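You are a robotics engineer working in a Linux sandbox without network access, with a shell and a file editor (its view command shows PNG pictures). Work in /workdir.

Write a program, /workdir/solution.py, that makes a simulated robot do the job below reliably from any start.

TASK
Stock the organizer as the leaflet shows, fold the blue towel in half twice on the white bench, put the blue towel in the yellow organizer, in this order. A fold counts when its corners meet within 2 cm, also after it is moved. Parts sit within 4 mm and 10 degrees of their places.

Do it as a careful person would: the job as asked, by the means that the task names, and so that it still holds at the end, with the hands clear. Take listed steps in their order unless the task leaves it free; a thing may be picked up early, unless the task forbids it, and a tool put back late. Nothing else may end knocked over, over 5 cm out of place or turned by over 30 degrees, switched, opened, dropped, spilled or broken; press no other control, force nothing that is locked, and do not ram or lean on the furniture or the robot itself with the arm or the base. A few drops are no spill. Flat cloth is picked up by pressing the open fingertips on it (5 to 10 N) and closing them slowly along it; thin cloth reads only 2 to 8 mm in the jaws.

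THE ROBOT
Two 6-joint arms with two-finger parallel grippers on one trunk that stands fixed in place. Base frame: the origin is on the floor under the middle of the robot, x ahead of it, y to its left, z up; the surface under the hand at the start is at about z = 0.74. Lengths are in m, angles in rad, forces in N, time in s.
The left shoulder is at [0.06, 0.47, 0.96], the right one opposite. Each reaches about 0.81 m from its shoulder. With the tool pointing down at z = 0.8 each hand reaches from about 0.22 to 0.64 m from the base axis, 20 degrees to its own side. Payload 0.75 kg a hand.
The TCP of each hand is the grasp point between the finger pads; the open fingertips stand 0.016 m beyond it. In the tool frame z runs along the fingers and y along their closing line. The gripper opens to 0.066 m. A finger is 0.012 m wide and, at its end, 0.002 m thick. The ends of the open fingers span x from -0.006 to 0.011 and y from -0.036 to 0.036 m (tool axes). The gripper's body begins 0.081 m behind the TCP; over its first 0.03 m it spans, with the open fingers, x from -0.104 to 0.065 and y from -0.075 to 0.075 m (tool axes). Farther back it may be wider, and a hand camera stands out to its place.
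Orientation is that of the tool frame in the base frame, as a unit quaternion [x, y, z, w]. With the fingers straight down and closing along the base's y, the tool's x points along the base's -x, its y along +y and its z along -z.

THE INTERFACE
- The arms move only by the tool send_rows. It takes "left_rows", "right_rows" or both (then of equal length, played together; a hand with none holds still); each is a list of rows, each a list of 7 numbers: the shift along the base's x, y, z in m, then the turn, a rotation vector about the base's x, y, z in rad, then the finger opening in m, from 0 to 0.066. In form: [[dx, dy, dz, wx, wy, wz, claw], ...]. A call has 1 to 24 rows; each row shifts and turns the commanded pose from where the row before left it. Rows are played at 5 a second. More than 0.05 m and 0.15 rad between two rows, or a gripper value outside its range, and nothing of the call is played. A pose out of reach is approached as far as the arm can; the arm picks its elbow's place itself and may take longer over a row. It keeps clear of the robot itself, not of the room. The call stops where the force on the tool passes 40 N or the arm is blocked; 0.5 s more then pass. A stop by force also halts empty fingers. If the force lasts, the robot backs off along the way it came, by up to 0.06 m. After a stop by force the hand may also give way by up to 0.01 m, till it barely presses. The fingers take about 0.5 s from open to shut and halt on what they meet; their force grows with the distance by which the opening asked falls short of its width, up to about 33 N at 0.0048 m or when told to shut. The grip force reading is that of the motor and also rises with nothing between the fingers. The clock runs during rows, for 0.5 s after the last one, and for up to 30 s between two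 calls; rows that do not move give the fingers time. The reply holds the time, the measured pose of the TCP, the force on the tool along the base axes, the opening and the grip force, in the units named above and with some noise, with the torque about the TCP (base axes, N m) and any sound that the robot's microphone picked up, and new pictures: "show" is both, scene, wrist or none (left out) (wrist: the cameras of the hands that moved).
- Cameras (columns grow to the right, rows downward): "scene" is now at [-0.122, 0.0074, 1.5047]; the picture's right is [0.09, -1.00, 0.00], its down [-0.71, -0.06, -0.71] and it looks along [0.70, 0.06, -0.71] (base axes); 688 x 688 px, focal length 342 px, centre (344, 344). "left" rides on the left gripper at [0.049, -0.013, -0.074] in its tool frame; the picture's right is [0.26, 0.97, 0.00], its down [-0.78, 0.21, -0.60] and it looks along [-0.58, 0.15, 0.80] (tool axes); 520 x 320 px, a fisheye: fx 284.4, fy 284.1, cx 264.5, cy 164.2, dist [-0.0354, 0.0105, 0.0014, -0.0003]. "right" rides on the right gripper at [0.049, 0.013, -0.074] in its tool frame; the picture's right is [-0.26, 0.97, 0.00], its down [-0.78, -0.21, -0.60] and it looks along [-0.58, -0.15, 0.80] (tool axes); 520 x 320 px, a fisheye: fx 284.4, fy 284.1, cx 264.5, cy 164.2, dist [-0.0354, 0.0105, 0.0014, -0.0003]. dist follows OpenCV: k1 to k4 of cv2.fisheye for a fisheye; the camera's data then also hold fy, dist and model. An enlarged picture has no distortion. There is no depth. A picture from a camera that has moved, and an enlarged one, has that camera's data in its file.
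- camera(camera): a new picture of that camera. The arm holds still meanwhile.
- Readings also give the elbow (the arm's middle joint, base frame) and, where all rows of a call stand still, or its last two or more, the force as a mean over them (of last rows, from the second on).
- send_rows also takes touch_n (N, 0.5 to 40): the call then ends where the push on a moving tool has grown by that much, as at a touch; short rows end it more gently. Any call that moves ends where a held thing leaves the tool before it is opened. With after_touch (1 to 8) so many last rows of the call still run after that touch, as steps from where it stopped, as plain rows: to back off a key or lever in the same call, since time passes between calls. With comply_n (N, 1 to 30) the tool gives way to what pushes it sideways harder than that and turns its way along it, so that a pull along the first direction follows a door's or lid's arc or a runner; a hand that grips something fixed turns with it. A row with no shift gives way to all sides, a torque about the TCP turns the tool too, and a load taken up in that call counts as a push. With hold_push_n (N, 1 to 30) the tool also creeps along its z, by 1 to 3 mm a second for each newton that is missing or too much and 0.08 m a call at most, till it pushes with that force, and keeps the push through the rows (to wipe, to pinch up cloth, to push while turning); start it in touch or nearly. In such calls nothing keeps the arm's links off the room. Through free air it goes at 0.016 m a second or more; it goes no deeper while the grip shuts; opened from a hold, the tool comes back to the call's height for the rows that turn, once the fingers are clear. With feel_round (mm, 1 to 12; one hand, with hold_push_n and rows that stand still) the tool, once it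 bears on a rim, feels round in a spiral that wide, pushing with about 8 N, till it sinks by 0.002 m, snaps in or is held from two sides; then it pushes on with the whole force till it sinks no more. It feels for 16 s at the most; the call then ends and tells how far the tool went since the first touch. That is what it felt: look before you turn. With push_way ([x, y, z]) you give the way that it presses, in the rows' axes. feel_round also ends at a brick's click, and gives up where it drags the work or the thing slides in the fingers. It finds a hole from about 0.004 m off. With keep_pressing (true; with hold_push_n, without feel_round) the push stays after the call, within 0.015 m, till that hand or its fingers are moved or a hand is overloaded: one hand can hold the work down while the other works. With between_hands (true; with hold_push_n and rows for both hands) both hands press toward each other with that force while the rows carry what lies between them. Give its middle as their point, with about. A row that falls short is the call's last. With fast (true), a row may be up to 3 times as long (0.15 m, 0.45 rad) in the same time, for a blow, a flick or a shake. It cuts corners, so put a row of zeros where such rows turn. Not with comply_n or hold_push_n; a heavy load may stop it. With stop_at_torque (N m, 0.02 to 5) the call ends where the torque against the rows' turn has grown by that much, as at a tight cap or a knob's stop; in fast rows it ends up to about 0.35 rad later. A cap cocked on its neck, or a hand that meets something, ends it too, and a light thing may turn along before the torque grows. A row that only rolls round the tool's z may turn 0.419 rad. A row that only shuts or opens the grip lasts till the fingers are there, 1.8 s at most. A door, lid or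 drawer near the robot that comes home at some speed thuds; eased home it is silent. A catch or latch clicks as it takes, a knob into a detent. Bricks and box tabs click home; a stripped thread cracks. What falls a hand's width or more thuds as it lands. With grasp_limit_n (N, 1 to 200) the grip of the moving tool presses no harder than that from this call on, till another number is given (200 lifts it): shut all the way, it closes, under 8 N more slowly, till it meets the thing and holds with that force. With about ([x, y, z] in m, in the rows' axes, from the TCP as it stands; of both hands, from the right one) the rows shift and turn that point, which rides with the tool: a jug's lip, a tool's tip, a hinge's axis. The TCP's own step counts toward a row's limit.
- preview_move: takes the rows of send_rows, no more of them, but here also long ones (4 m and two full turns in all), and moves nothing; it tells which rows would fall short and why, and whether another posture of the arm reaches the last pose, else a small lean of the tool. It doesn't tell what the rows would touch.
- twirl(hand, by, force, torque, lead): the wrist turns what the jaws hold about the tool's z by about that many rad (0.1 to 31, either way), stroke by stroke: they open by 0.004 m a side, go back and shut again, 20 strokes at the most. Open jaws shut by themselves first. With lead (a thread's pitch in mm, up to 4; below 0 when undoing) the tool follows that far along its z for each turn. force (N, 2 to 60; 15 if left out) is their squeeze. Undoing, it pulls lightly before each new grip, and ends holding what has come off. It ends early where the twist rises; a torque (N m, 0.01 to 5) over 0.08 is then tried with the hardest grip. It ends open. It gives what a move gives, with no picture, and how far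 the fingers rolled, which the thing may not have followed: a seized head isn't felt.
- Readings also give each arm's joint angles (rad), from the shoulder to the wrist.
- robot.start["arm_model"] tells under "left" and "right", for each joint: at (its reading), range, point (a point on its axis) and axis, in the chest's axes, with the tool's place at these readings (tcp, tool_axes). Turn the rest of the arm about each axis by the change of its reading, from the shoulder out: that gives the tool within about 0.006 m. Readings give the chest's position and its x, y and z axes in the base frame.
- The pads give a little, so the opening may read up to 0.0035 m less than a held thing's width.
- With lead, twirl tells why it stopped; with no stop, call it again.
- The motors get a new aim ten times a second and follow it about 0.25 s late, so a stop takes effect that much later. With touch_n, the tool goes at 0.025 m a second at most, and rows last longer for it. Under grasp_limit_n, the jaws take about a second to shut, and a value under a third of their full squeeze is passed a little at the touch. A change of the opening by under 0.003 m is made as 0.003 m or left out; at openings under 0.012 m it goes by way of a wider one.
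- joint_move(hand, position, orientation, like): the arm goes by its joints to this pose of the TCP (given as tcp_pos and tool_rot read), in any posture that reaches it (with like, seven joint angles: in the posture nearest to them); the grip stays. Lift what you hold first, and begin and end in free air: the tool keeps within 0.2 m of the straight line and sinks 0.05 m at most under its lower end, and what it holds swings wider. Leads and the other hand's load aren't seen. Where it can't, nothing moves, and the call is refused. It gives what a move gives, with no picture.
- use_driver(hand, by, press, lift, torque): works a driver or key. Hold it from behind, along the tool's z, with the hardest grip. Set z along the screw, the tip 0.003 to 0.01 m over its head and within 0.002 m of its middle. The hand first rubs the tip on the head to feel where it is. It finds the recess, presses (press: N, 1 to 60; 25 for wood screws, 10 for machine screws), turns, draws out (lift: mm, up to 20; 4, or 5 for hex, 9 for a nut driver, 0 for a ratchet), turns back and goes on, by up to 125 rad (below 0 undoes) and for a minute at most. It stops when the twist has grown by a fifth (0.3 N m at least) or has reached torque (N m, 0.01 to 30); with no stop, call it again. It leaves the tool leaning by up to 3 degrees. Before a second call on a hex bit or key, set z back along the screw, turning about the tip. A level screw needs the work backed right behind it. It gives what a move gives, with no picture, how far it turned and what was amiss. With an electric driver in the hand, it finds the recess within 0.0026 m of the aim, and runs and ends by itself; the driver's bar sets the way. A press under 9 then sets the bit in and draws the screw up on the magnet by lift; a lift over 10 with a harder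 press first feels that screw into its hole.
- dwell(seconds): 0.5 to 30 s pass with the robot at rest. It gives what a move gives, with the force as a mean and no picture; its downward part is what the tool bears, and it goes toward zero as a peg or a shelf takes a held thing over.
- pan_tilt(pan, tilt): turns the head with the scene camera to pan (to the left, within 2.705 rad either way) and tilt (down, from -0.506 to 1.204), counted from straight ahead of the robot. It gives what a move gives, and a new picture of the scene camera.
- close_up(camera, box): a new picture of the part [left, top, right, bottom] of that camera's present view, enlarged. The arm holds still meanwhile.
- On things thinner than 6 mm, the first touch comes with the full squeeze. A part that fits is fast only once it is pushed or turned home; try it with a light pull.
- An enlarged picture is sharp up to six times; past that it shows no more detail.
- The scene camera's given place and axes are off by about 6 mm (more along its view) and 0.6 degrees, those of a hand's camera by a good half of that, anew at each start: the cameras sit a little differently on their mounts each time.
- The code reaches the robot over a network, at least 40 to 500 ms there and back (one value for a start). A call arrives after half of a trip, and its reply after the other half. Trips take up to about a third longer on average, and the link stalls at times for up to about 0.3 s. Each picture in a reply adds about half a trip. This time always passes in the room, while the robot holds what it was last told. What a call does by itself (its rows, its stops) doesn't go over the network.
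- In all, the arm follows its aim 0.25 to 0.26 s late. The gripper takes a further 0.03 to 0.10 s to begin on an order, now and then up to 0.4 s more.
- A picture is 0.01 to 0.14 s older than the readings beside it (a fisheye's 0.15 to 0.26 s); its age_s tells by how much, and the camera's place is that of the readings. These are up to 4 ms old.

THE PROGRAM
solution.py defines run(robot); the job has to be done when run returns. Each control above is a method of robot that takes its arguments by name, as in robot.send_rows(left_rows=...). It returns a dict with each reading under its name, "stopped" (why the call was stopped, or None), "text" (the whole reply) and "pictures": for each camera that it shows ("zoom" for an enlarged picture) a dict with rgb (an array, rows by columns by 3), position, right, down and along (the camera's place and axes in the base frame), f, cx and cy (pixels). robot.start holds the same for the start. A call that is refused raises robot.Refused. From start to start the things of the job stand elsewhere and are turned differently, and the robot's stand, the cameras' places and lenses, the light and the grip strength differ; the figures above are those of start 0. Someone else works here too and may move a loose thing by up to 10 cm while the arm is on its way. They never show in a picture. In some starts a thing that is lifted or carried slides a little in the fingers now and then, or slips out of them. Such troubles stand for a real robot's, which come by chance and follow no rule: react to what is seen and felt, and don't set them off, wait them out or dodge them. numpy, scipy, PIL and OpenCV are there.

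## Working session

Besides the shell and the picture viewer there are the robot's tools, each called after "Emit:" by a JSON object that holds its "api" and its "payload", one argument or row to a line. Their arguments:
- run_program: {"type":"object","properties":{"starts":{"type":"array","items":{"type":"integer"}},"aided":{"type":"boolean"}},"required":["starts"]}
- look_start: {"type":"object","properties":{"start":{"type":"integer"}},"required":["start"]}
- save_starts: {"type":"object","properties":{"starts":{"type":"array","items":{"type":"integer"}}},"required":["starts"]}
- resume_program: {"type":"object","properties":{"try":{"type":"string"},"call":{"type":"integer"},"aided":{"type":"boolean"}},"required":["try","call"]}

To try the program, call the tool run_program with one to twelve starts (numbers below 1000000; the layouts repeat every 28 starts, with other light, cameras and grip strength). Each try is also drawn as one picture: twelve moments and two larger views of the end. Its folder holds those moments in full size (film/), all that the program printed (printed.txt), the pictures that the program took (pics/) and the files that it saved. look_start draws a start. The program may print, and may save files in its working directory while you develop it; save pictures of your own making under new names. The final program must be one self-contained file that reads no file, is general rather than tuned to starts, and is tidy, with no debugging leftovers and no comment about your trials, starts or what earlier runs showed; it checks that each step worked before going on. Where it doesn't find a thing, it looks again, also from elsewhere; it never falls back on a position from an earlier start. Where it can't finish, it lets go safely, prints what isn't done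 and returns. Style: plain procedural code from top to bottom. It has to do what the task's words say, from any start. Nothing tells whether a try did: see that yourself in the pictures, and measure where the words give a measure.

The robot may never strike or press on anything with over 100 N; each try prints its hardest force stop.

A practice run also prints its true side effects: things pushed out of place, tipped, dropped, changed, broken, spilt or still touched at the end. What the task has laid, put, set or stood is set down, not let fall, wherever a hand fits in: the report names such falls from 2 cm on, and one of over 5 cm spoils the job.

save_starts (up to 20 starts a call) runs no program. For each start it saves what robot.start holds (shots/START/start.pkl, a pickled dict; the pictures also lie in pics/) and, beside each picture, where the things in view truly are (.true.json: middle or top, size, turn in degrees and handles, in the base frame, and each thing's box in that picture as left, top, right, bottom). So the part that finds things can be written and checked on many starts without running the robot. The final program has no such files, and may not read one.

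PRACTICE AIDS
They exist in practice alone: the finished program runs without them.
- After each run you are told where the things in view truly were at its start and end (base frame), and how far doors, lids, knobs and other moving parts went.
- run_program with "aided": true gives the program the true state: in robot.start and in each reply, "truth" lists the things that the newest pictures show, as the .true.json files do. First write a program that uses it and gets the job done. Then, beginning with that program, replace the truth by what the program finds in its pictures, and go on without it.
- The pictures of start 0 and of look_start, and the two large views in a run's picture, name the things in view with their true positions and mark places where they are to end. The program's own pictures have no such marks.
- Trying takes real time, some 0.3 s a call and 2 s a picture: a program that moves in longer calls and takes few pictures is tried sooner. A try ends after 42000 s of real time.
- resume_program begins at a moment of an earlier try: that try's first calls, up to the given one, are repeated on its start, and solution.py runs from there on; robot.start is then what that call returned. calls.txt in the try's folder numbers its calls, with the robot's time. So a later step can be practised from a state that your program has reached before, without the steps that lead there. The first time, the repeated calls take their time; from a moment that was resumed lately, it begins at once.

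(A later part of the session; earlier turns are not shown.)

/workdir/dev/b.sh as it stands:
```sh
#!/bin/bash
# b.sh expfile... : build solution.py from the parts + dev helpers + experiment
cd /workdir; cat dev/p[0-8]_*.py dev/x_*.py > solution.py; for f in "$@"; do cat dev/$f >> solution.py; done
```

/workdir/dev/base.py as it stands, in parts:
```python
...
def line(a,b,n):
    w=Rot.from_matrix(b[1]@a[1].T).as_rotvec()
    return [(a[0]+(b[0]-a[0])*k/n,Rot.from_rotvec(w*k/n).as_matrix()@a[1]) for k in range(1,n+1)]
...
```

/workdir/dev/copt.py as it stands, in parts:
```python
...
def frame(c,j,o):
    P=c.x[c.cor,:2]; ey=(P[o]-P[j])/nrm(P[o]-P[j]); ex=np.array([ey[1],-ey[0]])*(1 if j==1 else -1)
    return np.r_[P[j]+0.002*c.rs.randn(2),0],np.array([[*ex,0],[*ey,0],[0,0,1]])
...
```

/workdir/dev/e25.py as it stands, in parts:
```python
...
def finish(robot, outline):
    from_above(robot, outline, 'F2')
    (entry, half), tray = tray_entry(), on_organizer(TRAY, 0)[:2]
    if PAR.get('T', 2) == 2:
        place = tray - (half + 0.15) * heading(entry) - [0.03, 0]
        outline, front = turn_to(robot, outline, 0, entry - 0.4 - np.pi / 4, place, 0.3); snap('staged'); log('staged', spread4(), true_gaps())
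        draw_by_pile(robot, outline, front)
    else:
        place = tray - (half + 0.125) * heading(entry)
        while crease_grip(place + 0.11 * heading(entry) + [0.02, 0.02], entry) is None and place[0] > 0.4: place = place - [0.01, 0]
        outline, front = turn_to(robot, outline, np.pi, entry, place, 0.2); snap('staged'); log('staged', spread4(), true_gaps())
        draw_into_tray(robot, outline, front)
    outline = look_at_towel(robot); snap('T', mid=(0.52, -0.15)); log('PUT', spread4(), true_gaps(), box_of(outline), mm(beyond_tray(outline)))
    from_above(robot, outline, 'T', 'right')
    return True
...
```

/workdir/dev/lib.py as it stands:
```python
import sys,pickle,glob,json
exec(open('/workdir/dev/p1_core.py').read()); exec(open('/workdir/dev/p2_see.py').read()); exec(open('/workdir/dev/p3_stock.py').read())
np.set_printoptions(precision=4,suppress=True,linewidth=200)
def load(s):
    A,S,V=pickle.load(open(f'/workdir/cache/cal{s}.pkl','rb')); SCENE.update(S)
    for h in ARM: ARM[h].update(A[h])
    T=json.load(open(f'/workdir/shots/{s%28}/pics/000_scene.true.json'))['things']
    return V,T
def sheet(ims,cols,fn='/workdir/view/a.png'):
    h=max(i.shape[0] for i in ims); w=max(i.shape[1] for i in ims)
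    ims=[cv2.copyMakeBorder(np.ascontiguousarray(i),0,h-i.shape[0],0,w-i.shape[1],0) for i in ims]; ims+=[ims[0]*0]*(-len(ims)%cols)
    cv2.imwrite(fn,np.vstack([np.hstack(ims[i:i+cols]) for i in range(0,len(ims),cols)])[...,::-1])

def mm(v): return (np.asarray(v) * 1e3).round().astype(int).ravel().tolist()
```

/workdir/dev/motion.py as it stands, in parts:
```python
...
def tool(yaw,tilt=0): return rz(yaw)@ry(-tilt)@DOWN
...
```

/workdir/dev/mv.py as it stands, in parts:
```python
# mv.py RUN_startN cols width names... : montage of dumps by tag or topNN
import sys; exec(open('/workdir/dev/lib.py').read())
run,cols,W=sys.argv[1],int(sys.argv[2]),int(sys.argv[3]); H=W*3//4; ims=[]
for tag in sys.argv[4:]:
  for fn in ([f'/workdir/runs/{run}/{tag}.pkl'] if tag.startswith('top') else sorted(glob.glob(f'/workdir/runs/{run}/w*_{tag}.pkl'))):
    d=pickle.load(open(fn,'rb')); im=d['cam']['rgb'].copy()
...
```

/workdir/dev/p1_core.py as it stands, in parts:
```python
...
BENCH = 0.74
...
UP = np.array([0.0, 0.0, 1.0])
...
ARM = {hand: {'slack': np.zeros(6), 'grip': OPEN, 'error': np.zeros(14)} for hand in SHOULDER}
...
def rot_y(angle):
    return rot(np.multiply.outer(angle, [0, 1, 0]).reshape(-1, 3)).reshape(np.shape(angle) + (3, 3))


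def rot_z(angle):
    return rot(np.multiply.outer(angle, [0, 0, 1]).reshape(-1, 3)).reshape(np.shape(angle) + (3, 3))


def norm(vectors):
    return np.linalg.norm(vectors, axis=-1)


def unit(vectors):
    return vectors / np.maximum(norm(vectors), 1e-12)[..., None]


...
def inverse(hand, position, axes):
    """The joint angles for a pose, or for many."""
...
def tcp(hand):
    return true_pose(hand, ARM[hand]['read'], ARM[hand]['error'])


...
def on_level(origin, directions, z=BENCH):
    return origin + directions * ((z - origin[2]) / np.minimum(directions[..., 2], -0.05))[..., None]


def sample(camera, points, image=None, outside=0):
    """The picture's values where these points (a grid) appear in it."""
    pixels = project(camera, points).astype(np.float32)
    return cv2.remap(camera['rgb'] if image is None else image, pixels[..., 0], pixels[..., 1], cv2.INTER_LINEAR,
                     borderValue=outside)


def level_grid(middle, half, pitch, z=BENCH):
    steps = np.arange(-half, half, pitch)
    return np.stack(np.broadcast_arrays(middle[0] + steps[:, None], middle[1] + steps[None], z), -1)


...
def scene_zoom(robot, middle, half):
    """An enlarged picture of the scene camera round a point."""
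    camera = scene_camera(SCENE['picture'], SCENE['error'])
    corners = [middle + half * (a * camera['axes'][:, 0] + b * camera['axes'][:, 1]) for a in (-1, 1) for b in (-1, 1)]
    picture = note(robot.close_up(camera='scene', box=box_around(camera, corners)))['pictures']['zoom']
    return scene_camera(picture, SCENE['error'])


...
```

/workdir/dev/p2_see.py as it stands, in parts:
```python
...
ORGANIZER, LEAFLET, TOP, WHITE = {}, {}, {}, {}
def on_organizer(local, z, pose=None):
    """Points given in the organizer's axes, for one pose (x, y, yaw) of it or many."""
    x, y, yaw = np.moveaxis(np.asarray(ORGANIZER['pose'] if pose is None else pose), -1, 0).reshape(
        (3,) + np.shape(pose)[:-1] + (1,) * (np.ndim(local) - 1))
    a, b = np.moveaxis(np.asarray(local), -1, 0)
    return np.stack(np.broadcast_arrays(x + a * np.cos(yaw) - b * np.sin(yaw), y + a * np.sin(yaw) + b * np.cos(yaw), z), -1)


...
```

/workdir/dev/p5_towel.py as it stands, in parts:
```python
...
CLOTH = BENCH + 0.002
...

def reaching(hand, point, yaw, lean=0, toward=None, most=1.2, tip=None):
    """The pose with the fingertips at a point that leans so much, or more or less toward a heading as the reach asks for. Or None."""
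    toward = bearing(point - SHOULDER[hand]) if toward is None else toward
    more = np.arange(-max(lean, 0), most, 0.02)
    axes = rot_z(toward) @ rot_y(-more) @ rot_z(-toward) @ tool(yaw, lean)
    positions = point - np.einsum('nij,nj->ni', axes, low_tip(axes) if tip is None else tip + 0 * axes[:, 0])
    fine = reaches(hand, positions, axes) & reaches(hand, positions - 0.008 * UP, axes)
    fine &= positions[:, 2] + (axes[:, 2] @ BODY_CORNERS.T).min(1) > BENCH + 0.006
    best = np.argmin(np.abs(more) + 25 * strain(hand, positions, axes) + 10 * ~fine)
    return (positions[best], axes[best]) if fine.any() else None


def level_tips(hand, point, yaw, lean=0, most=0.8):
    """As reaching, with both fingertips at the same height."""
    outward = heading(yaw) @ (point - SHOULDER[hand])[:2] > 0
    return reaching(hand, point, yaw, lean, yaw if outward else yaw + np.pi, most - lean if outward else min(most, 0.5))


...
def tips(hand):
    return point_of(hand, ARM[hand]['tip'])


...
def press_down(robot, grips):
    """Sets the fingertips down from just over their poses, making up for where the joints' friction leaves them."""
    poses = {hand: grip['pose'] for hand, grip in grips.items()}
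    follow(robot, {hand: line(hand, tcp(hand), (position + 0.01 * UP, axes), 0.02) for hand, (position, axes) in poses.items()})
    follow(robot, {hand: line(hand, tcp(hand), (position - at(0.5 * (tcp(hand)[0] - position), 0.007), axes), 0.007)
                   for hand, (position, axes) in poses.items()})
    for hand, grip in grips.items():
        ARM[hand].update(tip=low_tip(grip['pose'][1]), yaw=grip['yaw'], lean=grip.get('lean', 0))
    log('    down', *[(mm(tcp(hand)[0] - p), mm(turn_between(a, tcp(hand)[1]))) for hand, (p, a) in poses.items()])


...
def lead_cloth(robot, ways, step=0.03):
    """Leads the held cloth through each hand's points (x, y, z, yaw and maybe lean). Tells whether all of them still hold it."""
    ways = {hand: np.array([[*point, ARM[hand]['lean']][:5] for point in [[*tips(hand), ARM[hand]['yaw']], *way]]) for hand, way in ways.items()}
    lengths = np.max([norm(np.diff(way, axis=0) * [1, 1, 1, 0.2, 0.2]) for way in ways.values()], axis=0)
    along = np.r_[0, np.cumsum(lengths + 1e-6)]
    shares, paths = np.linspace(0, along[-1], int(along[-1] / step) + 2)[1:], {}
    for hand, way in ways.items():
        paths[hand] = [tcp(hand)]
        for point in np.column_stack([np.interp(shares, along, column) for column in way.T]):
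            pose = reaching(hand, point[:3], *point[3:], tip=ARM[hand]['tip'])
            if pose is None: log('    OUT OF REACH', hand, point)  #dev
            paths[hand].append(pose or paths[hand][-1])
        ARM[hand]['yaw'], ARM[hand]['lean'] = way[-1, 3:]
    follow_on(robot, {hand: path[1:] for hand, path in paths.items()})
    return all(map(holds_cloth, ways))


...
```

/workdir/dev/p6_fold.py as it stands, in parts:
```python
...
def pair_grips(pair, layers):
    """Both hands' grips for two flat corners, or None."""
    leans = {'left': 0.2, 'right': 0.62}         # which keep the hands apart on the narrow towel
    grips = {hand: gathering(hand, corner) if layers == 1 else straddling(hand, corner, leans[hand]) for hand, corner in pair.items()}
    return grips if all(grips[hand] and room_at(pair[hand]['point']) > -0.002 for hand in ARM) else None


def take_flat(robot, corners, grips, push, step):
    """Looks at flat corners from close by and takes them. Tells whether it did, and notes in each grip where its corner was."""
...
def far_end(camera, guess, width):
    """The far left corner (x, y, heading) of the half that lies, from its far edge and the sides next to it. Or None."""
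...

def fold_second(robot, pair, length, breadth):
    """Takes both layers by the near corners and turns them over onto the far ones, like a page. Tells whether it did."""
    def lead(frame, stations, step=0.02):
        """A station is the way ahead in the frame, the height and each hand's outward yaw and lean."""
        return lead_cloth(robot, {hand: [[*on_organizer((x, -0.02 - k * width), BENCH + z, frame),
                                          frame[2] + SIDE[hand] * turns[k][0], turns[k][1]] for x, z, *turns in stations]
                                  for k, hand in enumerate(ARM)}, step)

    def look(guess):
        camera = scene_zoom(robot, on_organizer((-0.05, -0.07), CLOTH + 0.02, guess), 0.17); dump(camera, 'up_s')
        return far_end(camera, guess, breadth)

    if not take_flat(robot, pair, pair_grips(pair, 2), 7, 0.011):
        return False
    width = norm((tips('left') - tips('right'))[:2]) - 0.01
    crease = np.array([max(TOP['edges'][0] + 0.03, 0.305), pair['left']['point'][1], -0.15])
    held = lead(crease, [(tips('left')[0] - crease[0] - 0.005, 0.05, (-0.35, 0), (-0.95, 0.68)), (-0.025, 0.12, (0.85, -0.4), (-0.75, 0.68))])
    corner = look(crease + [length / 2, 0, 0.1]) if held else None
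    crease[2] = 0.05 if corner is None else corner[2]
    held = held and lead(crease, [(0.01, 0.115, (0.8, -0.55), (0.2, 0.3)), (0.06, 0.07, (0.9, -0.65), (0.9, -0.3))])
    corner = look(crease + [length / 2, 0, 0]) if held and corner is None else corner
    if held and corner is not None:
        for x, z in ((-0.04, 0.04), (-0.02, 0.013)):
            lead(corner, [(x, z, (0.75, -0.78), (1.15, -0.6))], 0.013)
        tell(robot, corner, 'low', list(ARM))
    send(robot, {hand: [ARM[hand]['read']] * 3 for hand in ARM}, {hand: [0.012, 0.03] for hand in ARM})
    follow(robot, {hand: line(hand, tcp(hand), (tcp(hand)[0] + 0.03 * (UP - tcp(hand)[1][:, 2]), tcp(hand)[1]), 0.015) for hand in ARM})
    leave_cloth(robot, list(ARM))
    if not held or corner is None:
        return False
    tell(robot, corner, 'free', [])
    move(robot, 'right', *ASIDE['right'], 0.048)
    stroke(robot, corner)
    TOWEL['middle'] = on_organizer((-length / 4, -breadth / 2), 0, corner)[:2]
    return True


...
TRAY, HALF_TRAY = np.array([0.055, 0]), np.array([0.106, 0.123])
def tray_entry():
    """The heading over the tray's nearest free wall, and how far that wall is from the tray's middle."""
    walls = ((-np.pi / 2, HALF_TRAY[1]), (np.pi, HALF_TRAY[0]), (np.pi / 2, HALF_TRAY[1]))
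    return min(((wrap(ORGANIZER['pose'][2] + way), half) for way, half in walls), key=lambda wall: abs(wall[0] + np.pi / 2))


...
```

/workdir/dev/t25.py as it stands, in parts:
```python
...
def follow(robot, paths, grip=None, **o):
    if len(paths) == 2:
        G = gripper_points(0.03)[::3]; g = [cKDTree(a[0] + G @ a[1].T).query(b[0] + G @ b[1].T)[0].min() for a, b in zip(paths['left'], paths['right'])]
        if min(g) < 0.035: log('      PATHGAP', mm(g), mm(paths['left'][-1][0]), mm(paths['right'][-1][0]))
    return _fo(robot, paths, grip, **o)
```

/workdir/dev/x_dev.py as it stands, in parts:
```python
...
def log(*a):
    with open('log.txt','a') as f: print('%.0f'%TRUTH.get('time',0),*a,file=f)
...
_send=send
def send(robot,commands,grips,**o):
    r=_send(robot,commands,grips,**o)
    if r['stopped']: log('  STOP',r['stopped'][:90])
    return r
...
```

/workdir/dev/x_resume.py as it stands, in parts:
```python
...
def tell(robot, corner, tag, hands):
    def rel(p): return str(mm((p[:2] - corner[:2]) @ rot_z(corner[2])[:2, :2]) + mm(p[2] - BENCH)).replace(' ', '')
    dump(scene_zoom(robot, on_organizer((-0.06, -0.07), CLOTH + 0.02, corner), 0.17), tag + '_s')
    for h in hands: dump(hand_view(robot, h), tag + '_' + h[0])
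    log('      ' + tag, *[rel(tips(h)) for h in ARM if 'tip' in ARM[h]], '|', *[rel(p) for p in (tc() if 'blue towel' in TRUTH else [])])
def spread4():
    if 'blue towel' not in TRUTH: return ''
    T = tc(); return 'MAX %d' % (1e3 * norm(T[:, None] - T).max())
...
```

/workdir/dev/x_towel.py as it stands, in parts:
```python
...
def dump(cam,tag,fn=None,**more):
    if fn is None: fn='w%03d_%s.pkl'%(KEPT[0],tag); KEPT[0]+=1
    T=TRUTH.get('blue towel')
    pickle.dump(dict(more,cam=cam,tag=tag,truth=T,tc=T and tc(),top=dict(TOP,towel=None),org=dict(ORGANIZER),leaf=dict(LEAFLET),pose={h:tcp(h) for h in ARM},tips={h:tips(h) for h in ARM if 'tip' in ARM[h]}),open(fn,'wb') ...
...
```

View /workdir/view/a.png

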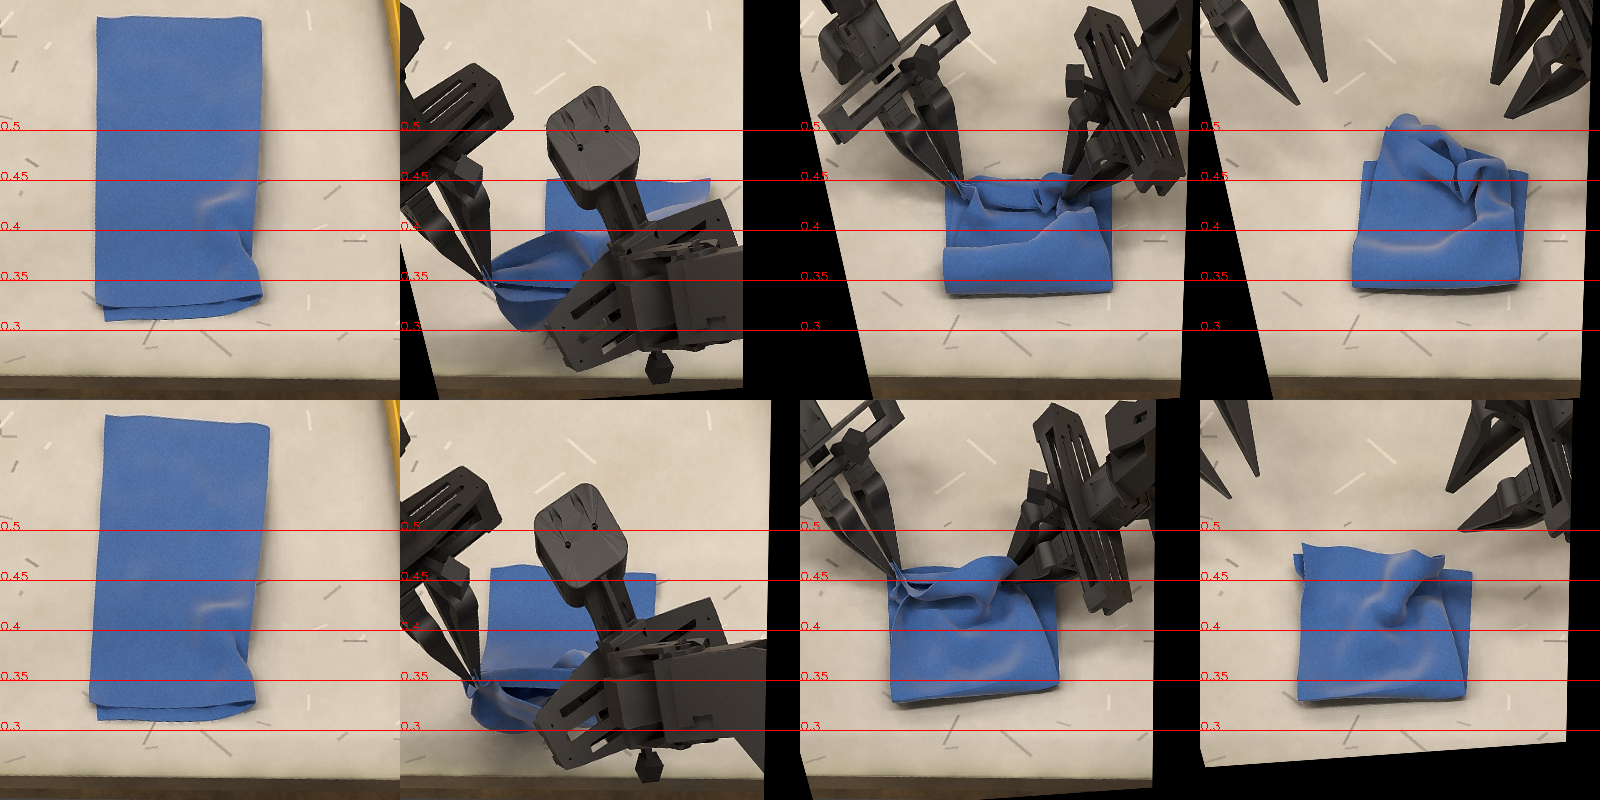

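```bash
cd /workdir
python3 - <<'E'
s=open('dev/p6_fold.py').read()
a=s.index("    crease = np.array([max(TOP['edges'][0] + 0.03"); b=s.index("    follow(robot, {hand: line(hand, tcp(hand), (tcp(hand)[0] + 0.03 * (UP")
s=s[:a]+'''    guess = np.array([max(TOP['edges'][0] + 0.17, 0.455), pair['left']['point'][1] - 0.025, -0.12])
    held = lead(guess, [(tips('left')[0] - guess[0] - 0.005, 0.045, (-0.35, 0), (-0.9, 0.68)), (-0.195, 0.085, (0.7, -0.4), (-0.75, 0.68))])
    corner = look(guess + [0, 0.015, 0.07]) if held else None
    held = held and lead(guess if corner is None else corner,
                         [(-0.15, 0.095, (0.8, -0.55), (0.1, 0.3)), (-0.09, 0.073, (0.8, -0.65), (PAR.get('y', 0.8), -0.25))])
    corner = look(guess) if held and corner is None else corner
    if held and corner is not None:
        tell(robot, corner, 'over', [])
        for x, z in ((-0.045, 0.035), (-PAR.get('a', 0.022), 0.013)):
            lead(corner, [(x, z, (0.75, -0.78), (PAR.get('y', 0.8), -0.5))], 0.013)
        tell(robot, corner, 'low', list(ARM))
    send(robot, {hand: [ARM[hand]['read']] * 3 for hand in ARM}, {hand: [0.014, 0.06] for hand in ARM})
    if corner is not None: tell(robot, corner, 'open', list(ARM))  #dev
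'''+s[b:]
open('dev/p6_fold.py','w').write(s)
s=open('dev/x_dev.py').read()
s=s.replace('''    r=_send(robot,commands,grips,**o)
''','''    t0=TRUTH.get('time',0); r=_send(robot,commands,grips,**o); n=len(next(iter(commands.values())))
    if n<5 and r['time']-t0>5.5 and not o.get('hold_push_n') and not o.get('touch_n'): log('  SLOW %.1f'%(r['time']-t0),r['text'][:260].replace('\\n',' | '))
''')
open('dev/x_dev.py','w').write(s)
s=open('dev/e25.py').read()
s=s.replace("    (entry, half), tray = tray_entry(), on_organizer(TRAY, 0)[:2]\n    if PAR","    if 'mock' not in os.getcwd() and int(spread4()[4:]) > 28: return\n    (entry, half), tray = tray_entry(), on_organizer(TRAY, 0)[:2]\n    if PAR")
open('dev/e25.py','w').write(s)
E
cat > dev/tv.py <<'E'
# tv.py RUN_startN[,RUN..] cols size cx cy half tags... : top views of dumps (scene or wrist), wrist tags raw
import sys; exec(open('/workdir/dev/lib.py').read())
cols,W=int(sys.argv[2]),int(sys.argv[3]); cx,cy,half=map(float,sys.argv[4:7]); ims=[]
for run in sys.argv[1].split(','):
 for tag in sys.argv[7:]:
  fns=[f'/workdir/runs/{run}/{tag}.pkl'] if tag.startswith('top') else sorted(glob.glob(f'/workdir/runs/{run}/w*_{tag}.pkl'))[-1:]
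  for fn in fns:
    d=pickle.load(open(fn,'rb')); c=d['cam']; mid=(cx,cy) if cx else d['tc'].mean(0)[:2]*0+np.array(d['truth']['centre'][:2])+[0.008,0]
    g=level_grid(mid,half,2*half/W,0.745); im=sample(c,g)[::-1,::-1].copy()
    if d.get('tc') is not None:
      for k,p in enumerate(d['tc']):
        q=on_level(c['pos'],unit(p-c['pos']),0.745); u=(int((mid[1]+half-q[1])/2/half*W),int((mid[0]+half-q[0])/2/half*W)); cv2.circle(im,u,3,(255,0,0),1); cv2.putText(im,str(k),(u[0]+5,u[1]+k*8-12),0,0.4,(255,0,0),1)
    cv2.putText(im,run.replace('_start','s')+' '+tag,(3,14),0,0.5,(0,200,0),1); ims.append(im)
sheet(ims,cols)
E
echo '["b:T=2", "c:T=1", "d:T=2"]' > dev/queue.json
dev/b.sh e25.py t25.py; for V in 0; do V=$V python3 dev/mock.py 0 | tail -3; grep -E "PATHGAP|REACH|STOP" /tmp/mock/999_start0/log.txt | cut -c1-200 | tail -22; done;  dev/b.sh e25.py
```

```text
mock ok: calls 61 sim s 113 pics 23
```

Emit:
{"api": "resume_program", "payload": {
  "try": "026_start0",
  "call": 90,
  "aided": true
}}

```text
start 0: the program ran to its end; ended at 272 s after 40 calls; force stops 0; side effects: none; picture: runs/047_start0/film.png
truly, at the start (base frame, m): yellow organizer middle [0.462, 0.026, 0.755], turned -81.0 degrees; brass pipe nipple middle [0.318, -0.196, 0.759], turned -177.0 degrees; brass pipe nipple middle [0.632, -0.241, 0.765], turned 127.0 degrees; brass pipe nipple middle [0.553, -0.187, 0.772], turned 106.0 degrees; brass pipe nipple middle [0.576, -0.286, 0.778], turned -31.0 degrees; brass pipe nipple middle [0.661, -0.173, 0.784], turned -54.0 degrees; brass pipe nipple middle [0.438, -0.279, 0.791], turned -87.0 degrees; black pipe nipple middle [0.552, -0.35, 0.759], turned -84.0 degrees; black pipe nipple middle [0.343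, -0.355, 0.765], turned -179.0 degrees; black pipe nipple middle [0.451, -0.177, 0.772], turned -65.0 degrees; black pipe nipple middle [0.296, -0.277, 0.778], turned 66.0 degrees; black pipe nipple middle [0.35, -0.257, 0.784], turned 119.0 degrees; black pipe nipple middle [0.504, -0.215, 0.791], turned 176.0 degrees; blue towel middle [0.475, 0.37, 0.755], its own corners [[0.439, 0.372, 0.741], [0.402, 0.289, 0.764], [0.508, 0.244, 0.741], [0.585, 0.468, 0.741]], 36% lying open; white bench top [0.595, 0.215, 0.74], turned -90.0 degrees; yellow organizer top [0.516, 0.034, 0.744], turned -81.0 degrees
truly, at the end (base frame, m): yellow organizer middle [0.509, -0.238, 0.755], turned -81.0 degrees; brass pipe nipple middle [0.318, -0.196, 0.759], turned -177.0 degrees; brass pipe nipple middle [0.654, -0.355, 0.765], turned 128.0 degrees; brass pipe nipple middle [0.58, -0.367, 0.772], turned 111.0 degrees; brass pipe nipple middle [0.601, -0.364, 0.778], turned -8.0 degrees; brass pipe nipple middle [0.694, -0.348, 0.784], turned -63.0 degrees; brass pipe nipple middle [0.456, -0.387, 0.791], turned -92.0 degrees; black pipe nipple middle [0.557, -0.373, 0.759], turned -83.0 degrees; black pipe nipple middle [0.341, -0.359, 0.765], turned 176.0 degrees; black pipe nipple middle [0.485, -0.386, 0.772], turned -69.0 degrees; black pipe nipple middle [0.296, -0.277, 0.778], turned 66.0 degrees; black pipe nipple middle [0.374, -0.403, 0.784], turned 113.0 degrees; black pipe nipple middle [0.532, -0.378, 0.791], turned 171.0 degrees; blue towel middle [0.416, 0.112, 0.747], its own corners [[0.492, 0.153, 0.744], [0.504, 0.203, 0.741], [0.47, 0.188, 0.781], [0.487, 0.153, 0.741]], 28% lying open; white bench top [0.595, 0.215, 0.74], turned -90.0 degrees; yellow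 organizer top [0.564, -0.229, 0.744], turned -81.0 degrees
```

```bash
cd /workdir; R=$(ls runs | tail -1); tail -n +9 runs/$R/log.txt | cut -c1-300; python3 dev/tv.py $R 4 380 0 0 0.16 up_s over_s low_s open_s free_s F2_above T1_s T_above
```

```text
232     closed ('left', 0.0035, 'c1[-13,21,11]') ('right', 0.0075, 'c2[-26,119,29]')
236    far end [470, 183, -97] 28.0 c0[-7,4,2]
242       over [-94,-32,75] [-95,-111,77] | [-6,3,4] [-107,-29,99] [-92,-26,105] [-8,4,1]
246       low [-25,-25,19] [-26,-113,19] | [9,4,3] [-35,-18,43] [-19,-17,48] [7,3,1]
249       open [-15,5,11] [-6,-123,21] | [27,-7,1] [15,18,1] [16,-5,49] [23,-9,0]
254       free | [32,-29,3] [36,22,8] [-21,-2,43] [28,-31,1]
268 TOP 1 F2 0.28 [501, 149, 744, 513, 199, 741, 479, 184, 781, 496, 149, 741]
268 F2 MAX 55 2-0[-22,35,37] 0-1[-12,-50,3] 2-1[-34,-15,40] 3-1[-17,-50,0] 0-3[5,0,3] 2-3[-17,35,40] (array([0.4344, 0.1009]), 0.2138826847076416, 0.15381568670272827, np.float64(1.4137850041973674))
```

View /workdir/view/a.png

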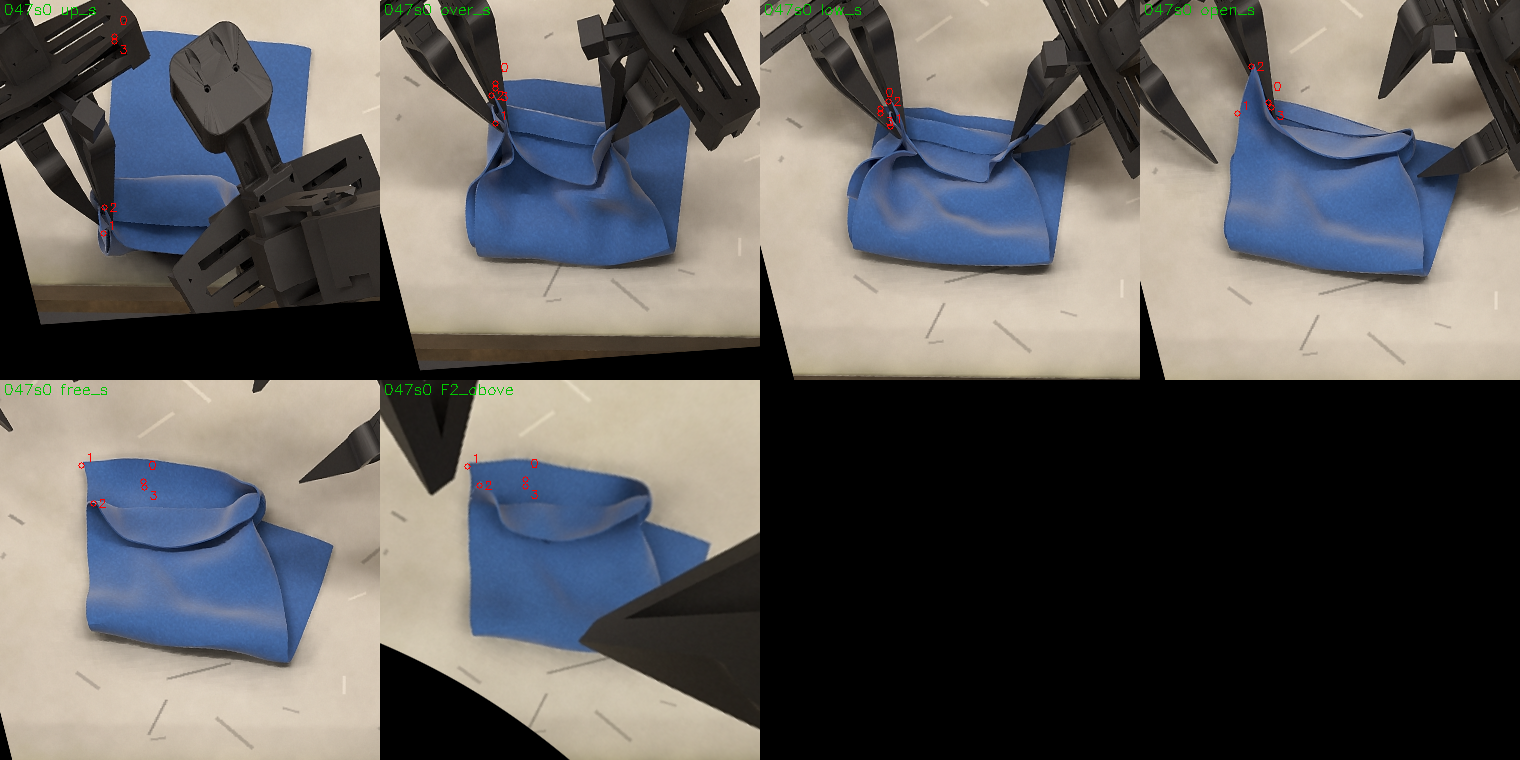

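```bash
cd /workdir
python3 - <<'E'
s=open('dev/p5_towel.py').read()
s=s.replace("def reaching(hand, point, yaw, lean=0, toward=None, most=1.2, tip=None):","def reaching(hand, point, yaw, lean=0, pitch=0, toward=None, most=1.2, tip=None):")
s=s.replace("rot_z(-toward) @ tool(yaw, lean)","rot_z(-toward) @ rot_y(pitch) @ tool(yaw, lean)")
s=s.replace("return reaching(hand, point, yaw, lean, yaw if outward","return reaching(hand, point, yaw, lean, 0, yaw if outward")
s=s.replace("lean=grip.get('lean', 0))","lean=grip.get('lean', 0), pitch=0)")
s=s.replace("""    ways = {hand: np.array([[*point, ARM[hand]['lean']][:5] for point in [[*tips(hand), ARM[hand]['yaw']], *way]]) for hand, way in ways.items()}
    lengths = np.max([norm(np.diff(way, axis=0) * [1, 1, 1, 0.2, 0.2])""","""    starts = {hand: [*tips(hand), ARM[hand]['yaw'], ARM[hand]['lean'], ARM[hand]['pitch']] for hand in ways}
    ways = {hand: np.array([starts[hand]] + [[*point, *starts[hand][len(point):]] for point in way]) for hand, way in ways.items()}
    lengths = np.max([norm(np.diff(way, axis=0) * [1, 1, 1, 0.2, 0.2, 0.2])""")
s=s.replace("ARM[hand]['yaw'], ARM[hand]['lean'] = way[-1, 3:]","ARM[hand]['yaw'], ARM[hand]['lean'], ARM[hand]['pitch'] = way[-1, 3:]")
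s=s.replace("(x, y, z, yaw and maybe lean)","(x, y, z, yaw and maybe lean and pitch)")
open('dev/p5_towel.py','w').write(s)
s=open('dev/p6_fold.py').read()
a=s.index("def fold_second"); b=s.index("    follow(robot, {hand: line(hand, tcp(hand), (tcp(hand)[0] + 0.03 * (UP")
s=s[:a]+'''def fold_second(robot, pair, length, breadth):
    """Takes both layers by the near corners and turns them over onto the far ones, like a page. Tells whether it did."""
    def lead(frame, stations, narrower=0, step=0.02):
        """A station is the way ahead in the frame, the height and the share of the hands' turn."""
        width = norm(tips('left') - tips('right')) - narrower
        ends = {'left': PAR.get('L', (-0.6, 0.3, 1.0)), 'right': PAR.get('R', (0.6, 0.8, 0.9))}
        starts = {'left': (-0.785, 0.2, 0), 'right': (0.785, 0.62, 0)}
        return lead_cloth(robot, {hand: [[*on_organizer((x, -PAR.get('b', 0.026) - k * width), BENCH + z, frame),
                                          *((1 - share) * np.array(starts[hand]) + share * np.array(ends[hand]) + [frame[2], 0, 0])]
                                         for x, z, share in stations] for k, hand in enumerate(ARM)}, step)

    def look(guess):
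        camera = scene_zoom(robot, on_organizer((-0.05, -0.07), CLOTH + 0.02, guess), 0.17); dump(camera, 'up_s')
        return far_end(camera, guess, breadth)

    grips = pair_grips(pair, 2)
    if not take_flat(robot, pair, grips, 7, 0.011):
        return False
    apart = [grip['pose'][0] + grip['pose'][1] @ ARM[hand]['tip'] for hand, grip in grips.items()]
    drawn_in = norm(apart[0] - apart[1]) - norm(tips('left') - tips('right')); log('   drawn in', mm(drawn_in), mm(tips('left') - tips('right')))
    guess = np.array([max(TOP['edges'][0] + 0.17, 0.455), pair['left']['point'][1], -0.05])
    held = lead(guess, [(tips('left')[0] - guess[0] - 0.005, 0.045, 0.05), (-0.19, 0.09, 0.3)], drawn_in)
    corner = look(guess) if held else None
    held = held and lead(guess if corner is None else corner, [(-0.15, 0.095, 0.55), (-0.09, 0.073, 0.85)])
    corner = look(guess) if corner is None and held else corner
    if held and corner is not None:
        tell(robot, corner, 'over', [])
        for x, z in ((-0.05, 0.04), (-PAR.get('a', 0.028), PAR.get('z', 0.02))):
            lead(corner, [(x, z, 1)], 0, 0.013)
        tell(robot, corner, 'low', list(ARM))
    send(robot, {hand: [ARM[hand]['read']] * 3 for hand in ARM}, {hand: [0.014, 0.03] for hand in ARM})
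    if corner is not None: tell(robot, corner, 'open', list(ARM))  #dev
'''+s[b:]
open('dev/p6_fold.py','w').write(s)
E
sed -i 's/if min(g) < 0.035: log/if min(g) < 0.045: log/' dev/t25.py
cat >> dev/t25.py <<'E'
_tell = tell
def tell(robot, corner, tag, hands):
    log('  POSE', tag, *[(tcp(h)[1][:, 2].round(2), round(tcp(h)[1][2, 1], 2), inverse(h, *tcp(h))[3:].round(2)) for h in ARM]); _tell(robot, corner, tag, hands)
E
echo '["b:T=2", "c:T=1", "d:T=2"]' > dev/queue.json
dev/b.sh e25.py t25.py; for V in 0; do V=$V python3 dev/mock.py 0 | tail -3; grep -E "PATHGAP|REACH|STOP|POSE|low|drawn" /tmp/mock/999_start0/log.txt | cut -c1-250 | tail -22; done;  dev/b.sh e25.py
```

```text
mock ok: calls 61 sim s 108 pics 23
33       PATHGAP [44, 45] [320, 192, 771] [327, 54, 772]
34    drawn in [1] [-9, 133, -7]
39   POSE over (array([-0.58, -0.16, -0.8 ]), np.float64(-0.45), array([-0.45,  1.51,  0.18])) (array([-0.09,  0.38, -0.92]), np.float64(0.39), array([0.38, 0.96, 0.28]))
42   POSE low (array([-0.57, -0.25, -0.78]), np.float64(-0.52), array([-0.49,  1.6 ,  0.24])) (array([-0.08,  0.52, -0.85]), np.float64(0.51), array([0.58, 0.87, 0.05]))
42       low [-25,-27,33] [-28,-165,20] | [-10,163,1] [-45,79,24] [61,36,1] [134,262,1]
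43   POSE open (array([-0.57, -0.25, -0.78]), np.float64(-0.52), array([-0.49,  1.6 ,  0.24])) (array([-0.08,  0.52, -0.85]), np.float64(0.51), array([0.58, 0.87, 0.05]))
46   POSE free (array([-0.57, -0.25, -0.79]), np.float64(-0.52), array([-0.5 ,  1.85,  0.13])) (array([-0.05,  0.55, -0.83]), np.float64(0.52), array([0.52, 1.03, 0.14]))
```

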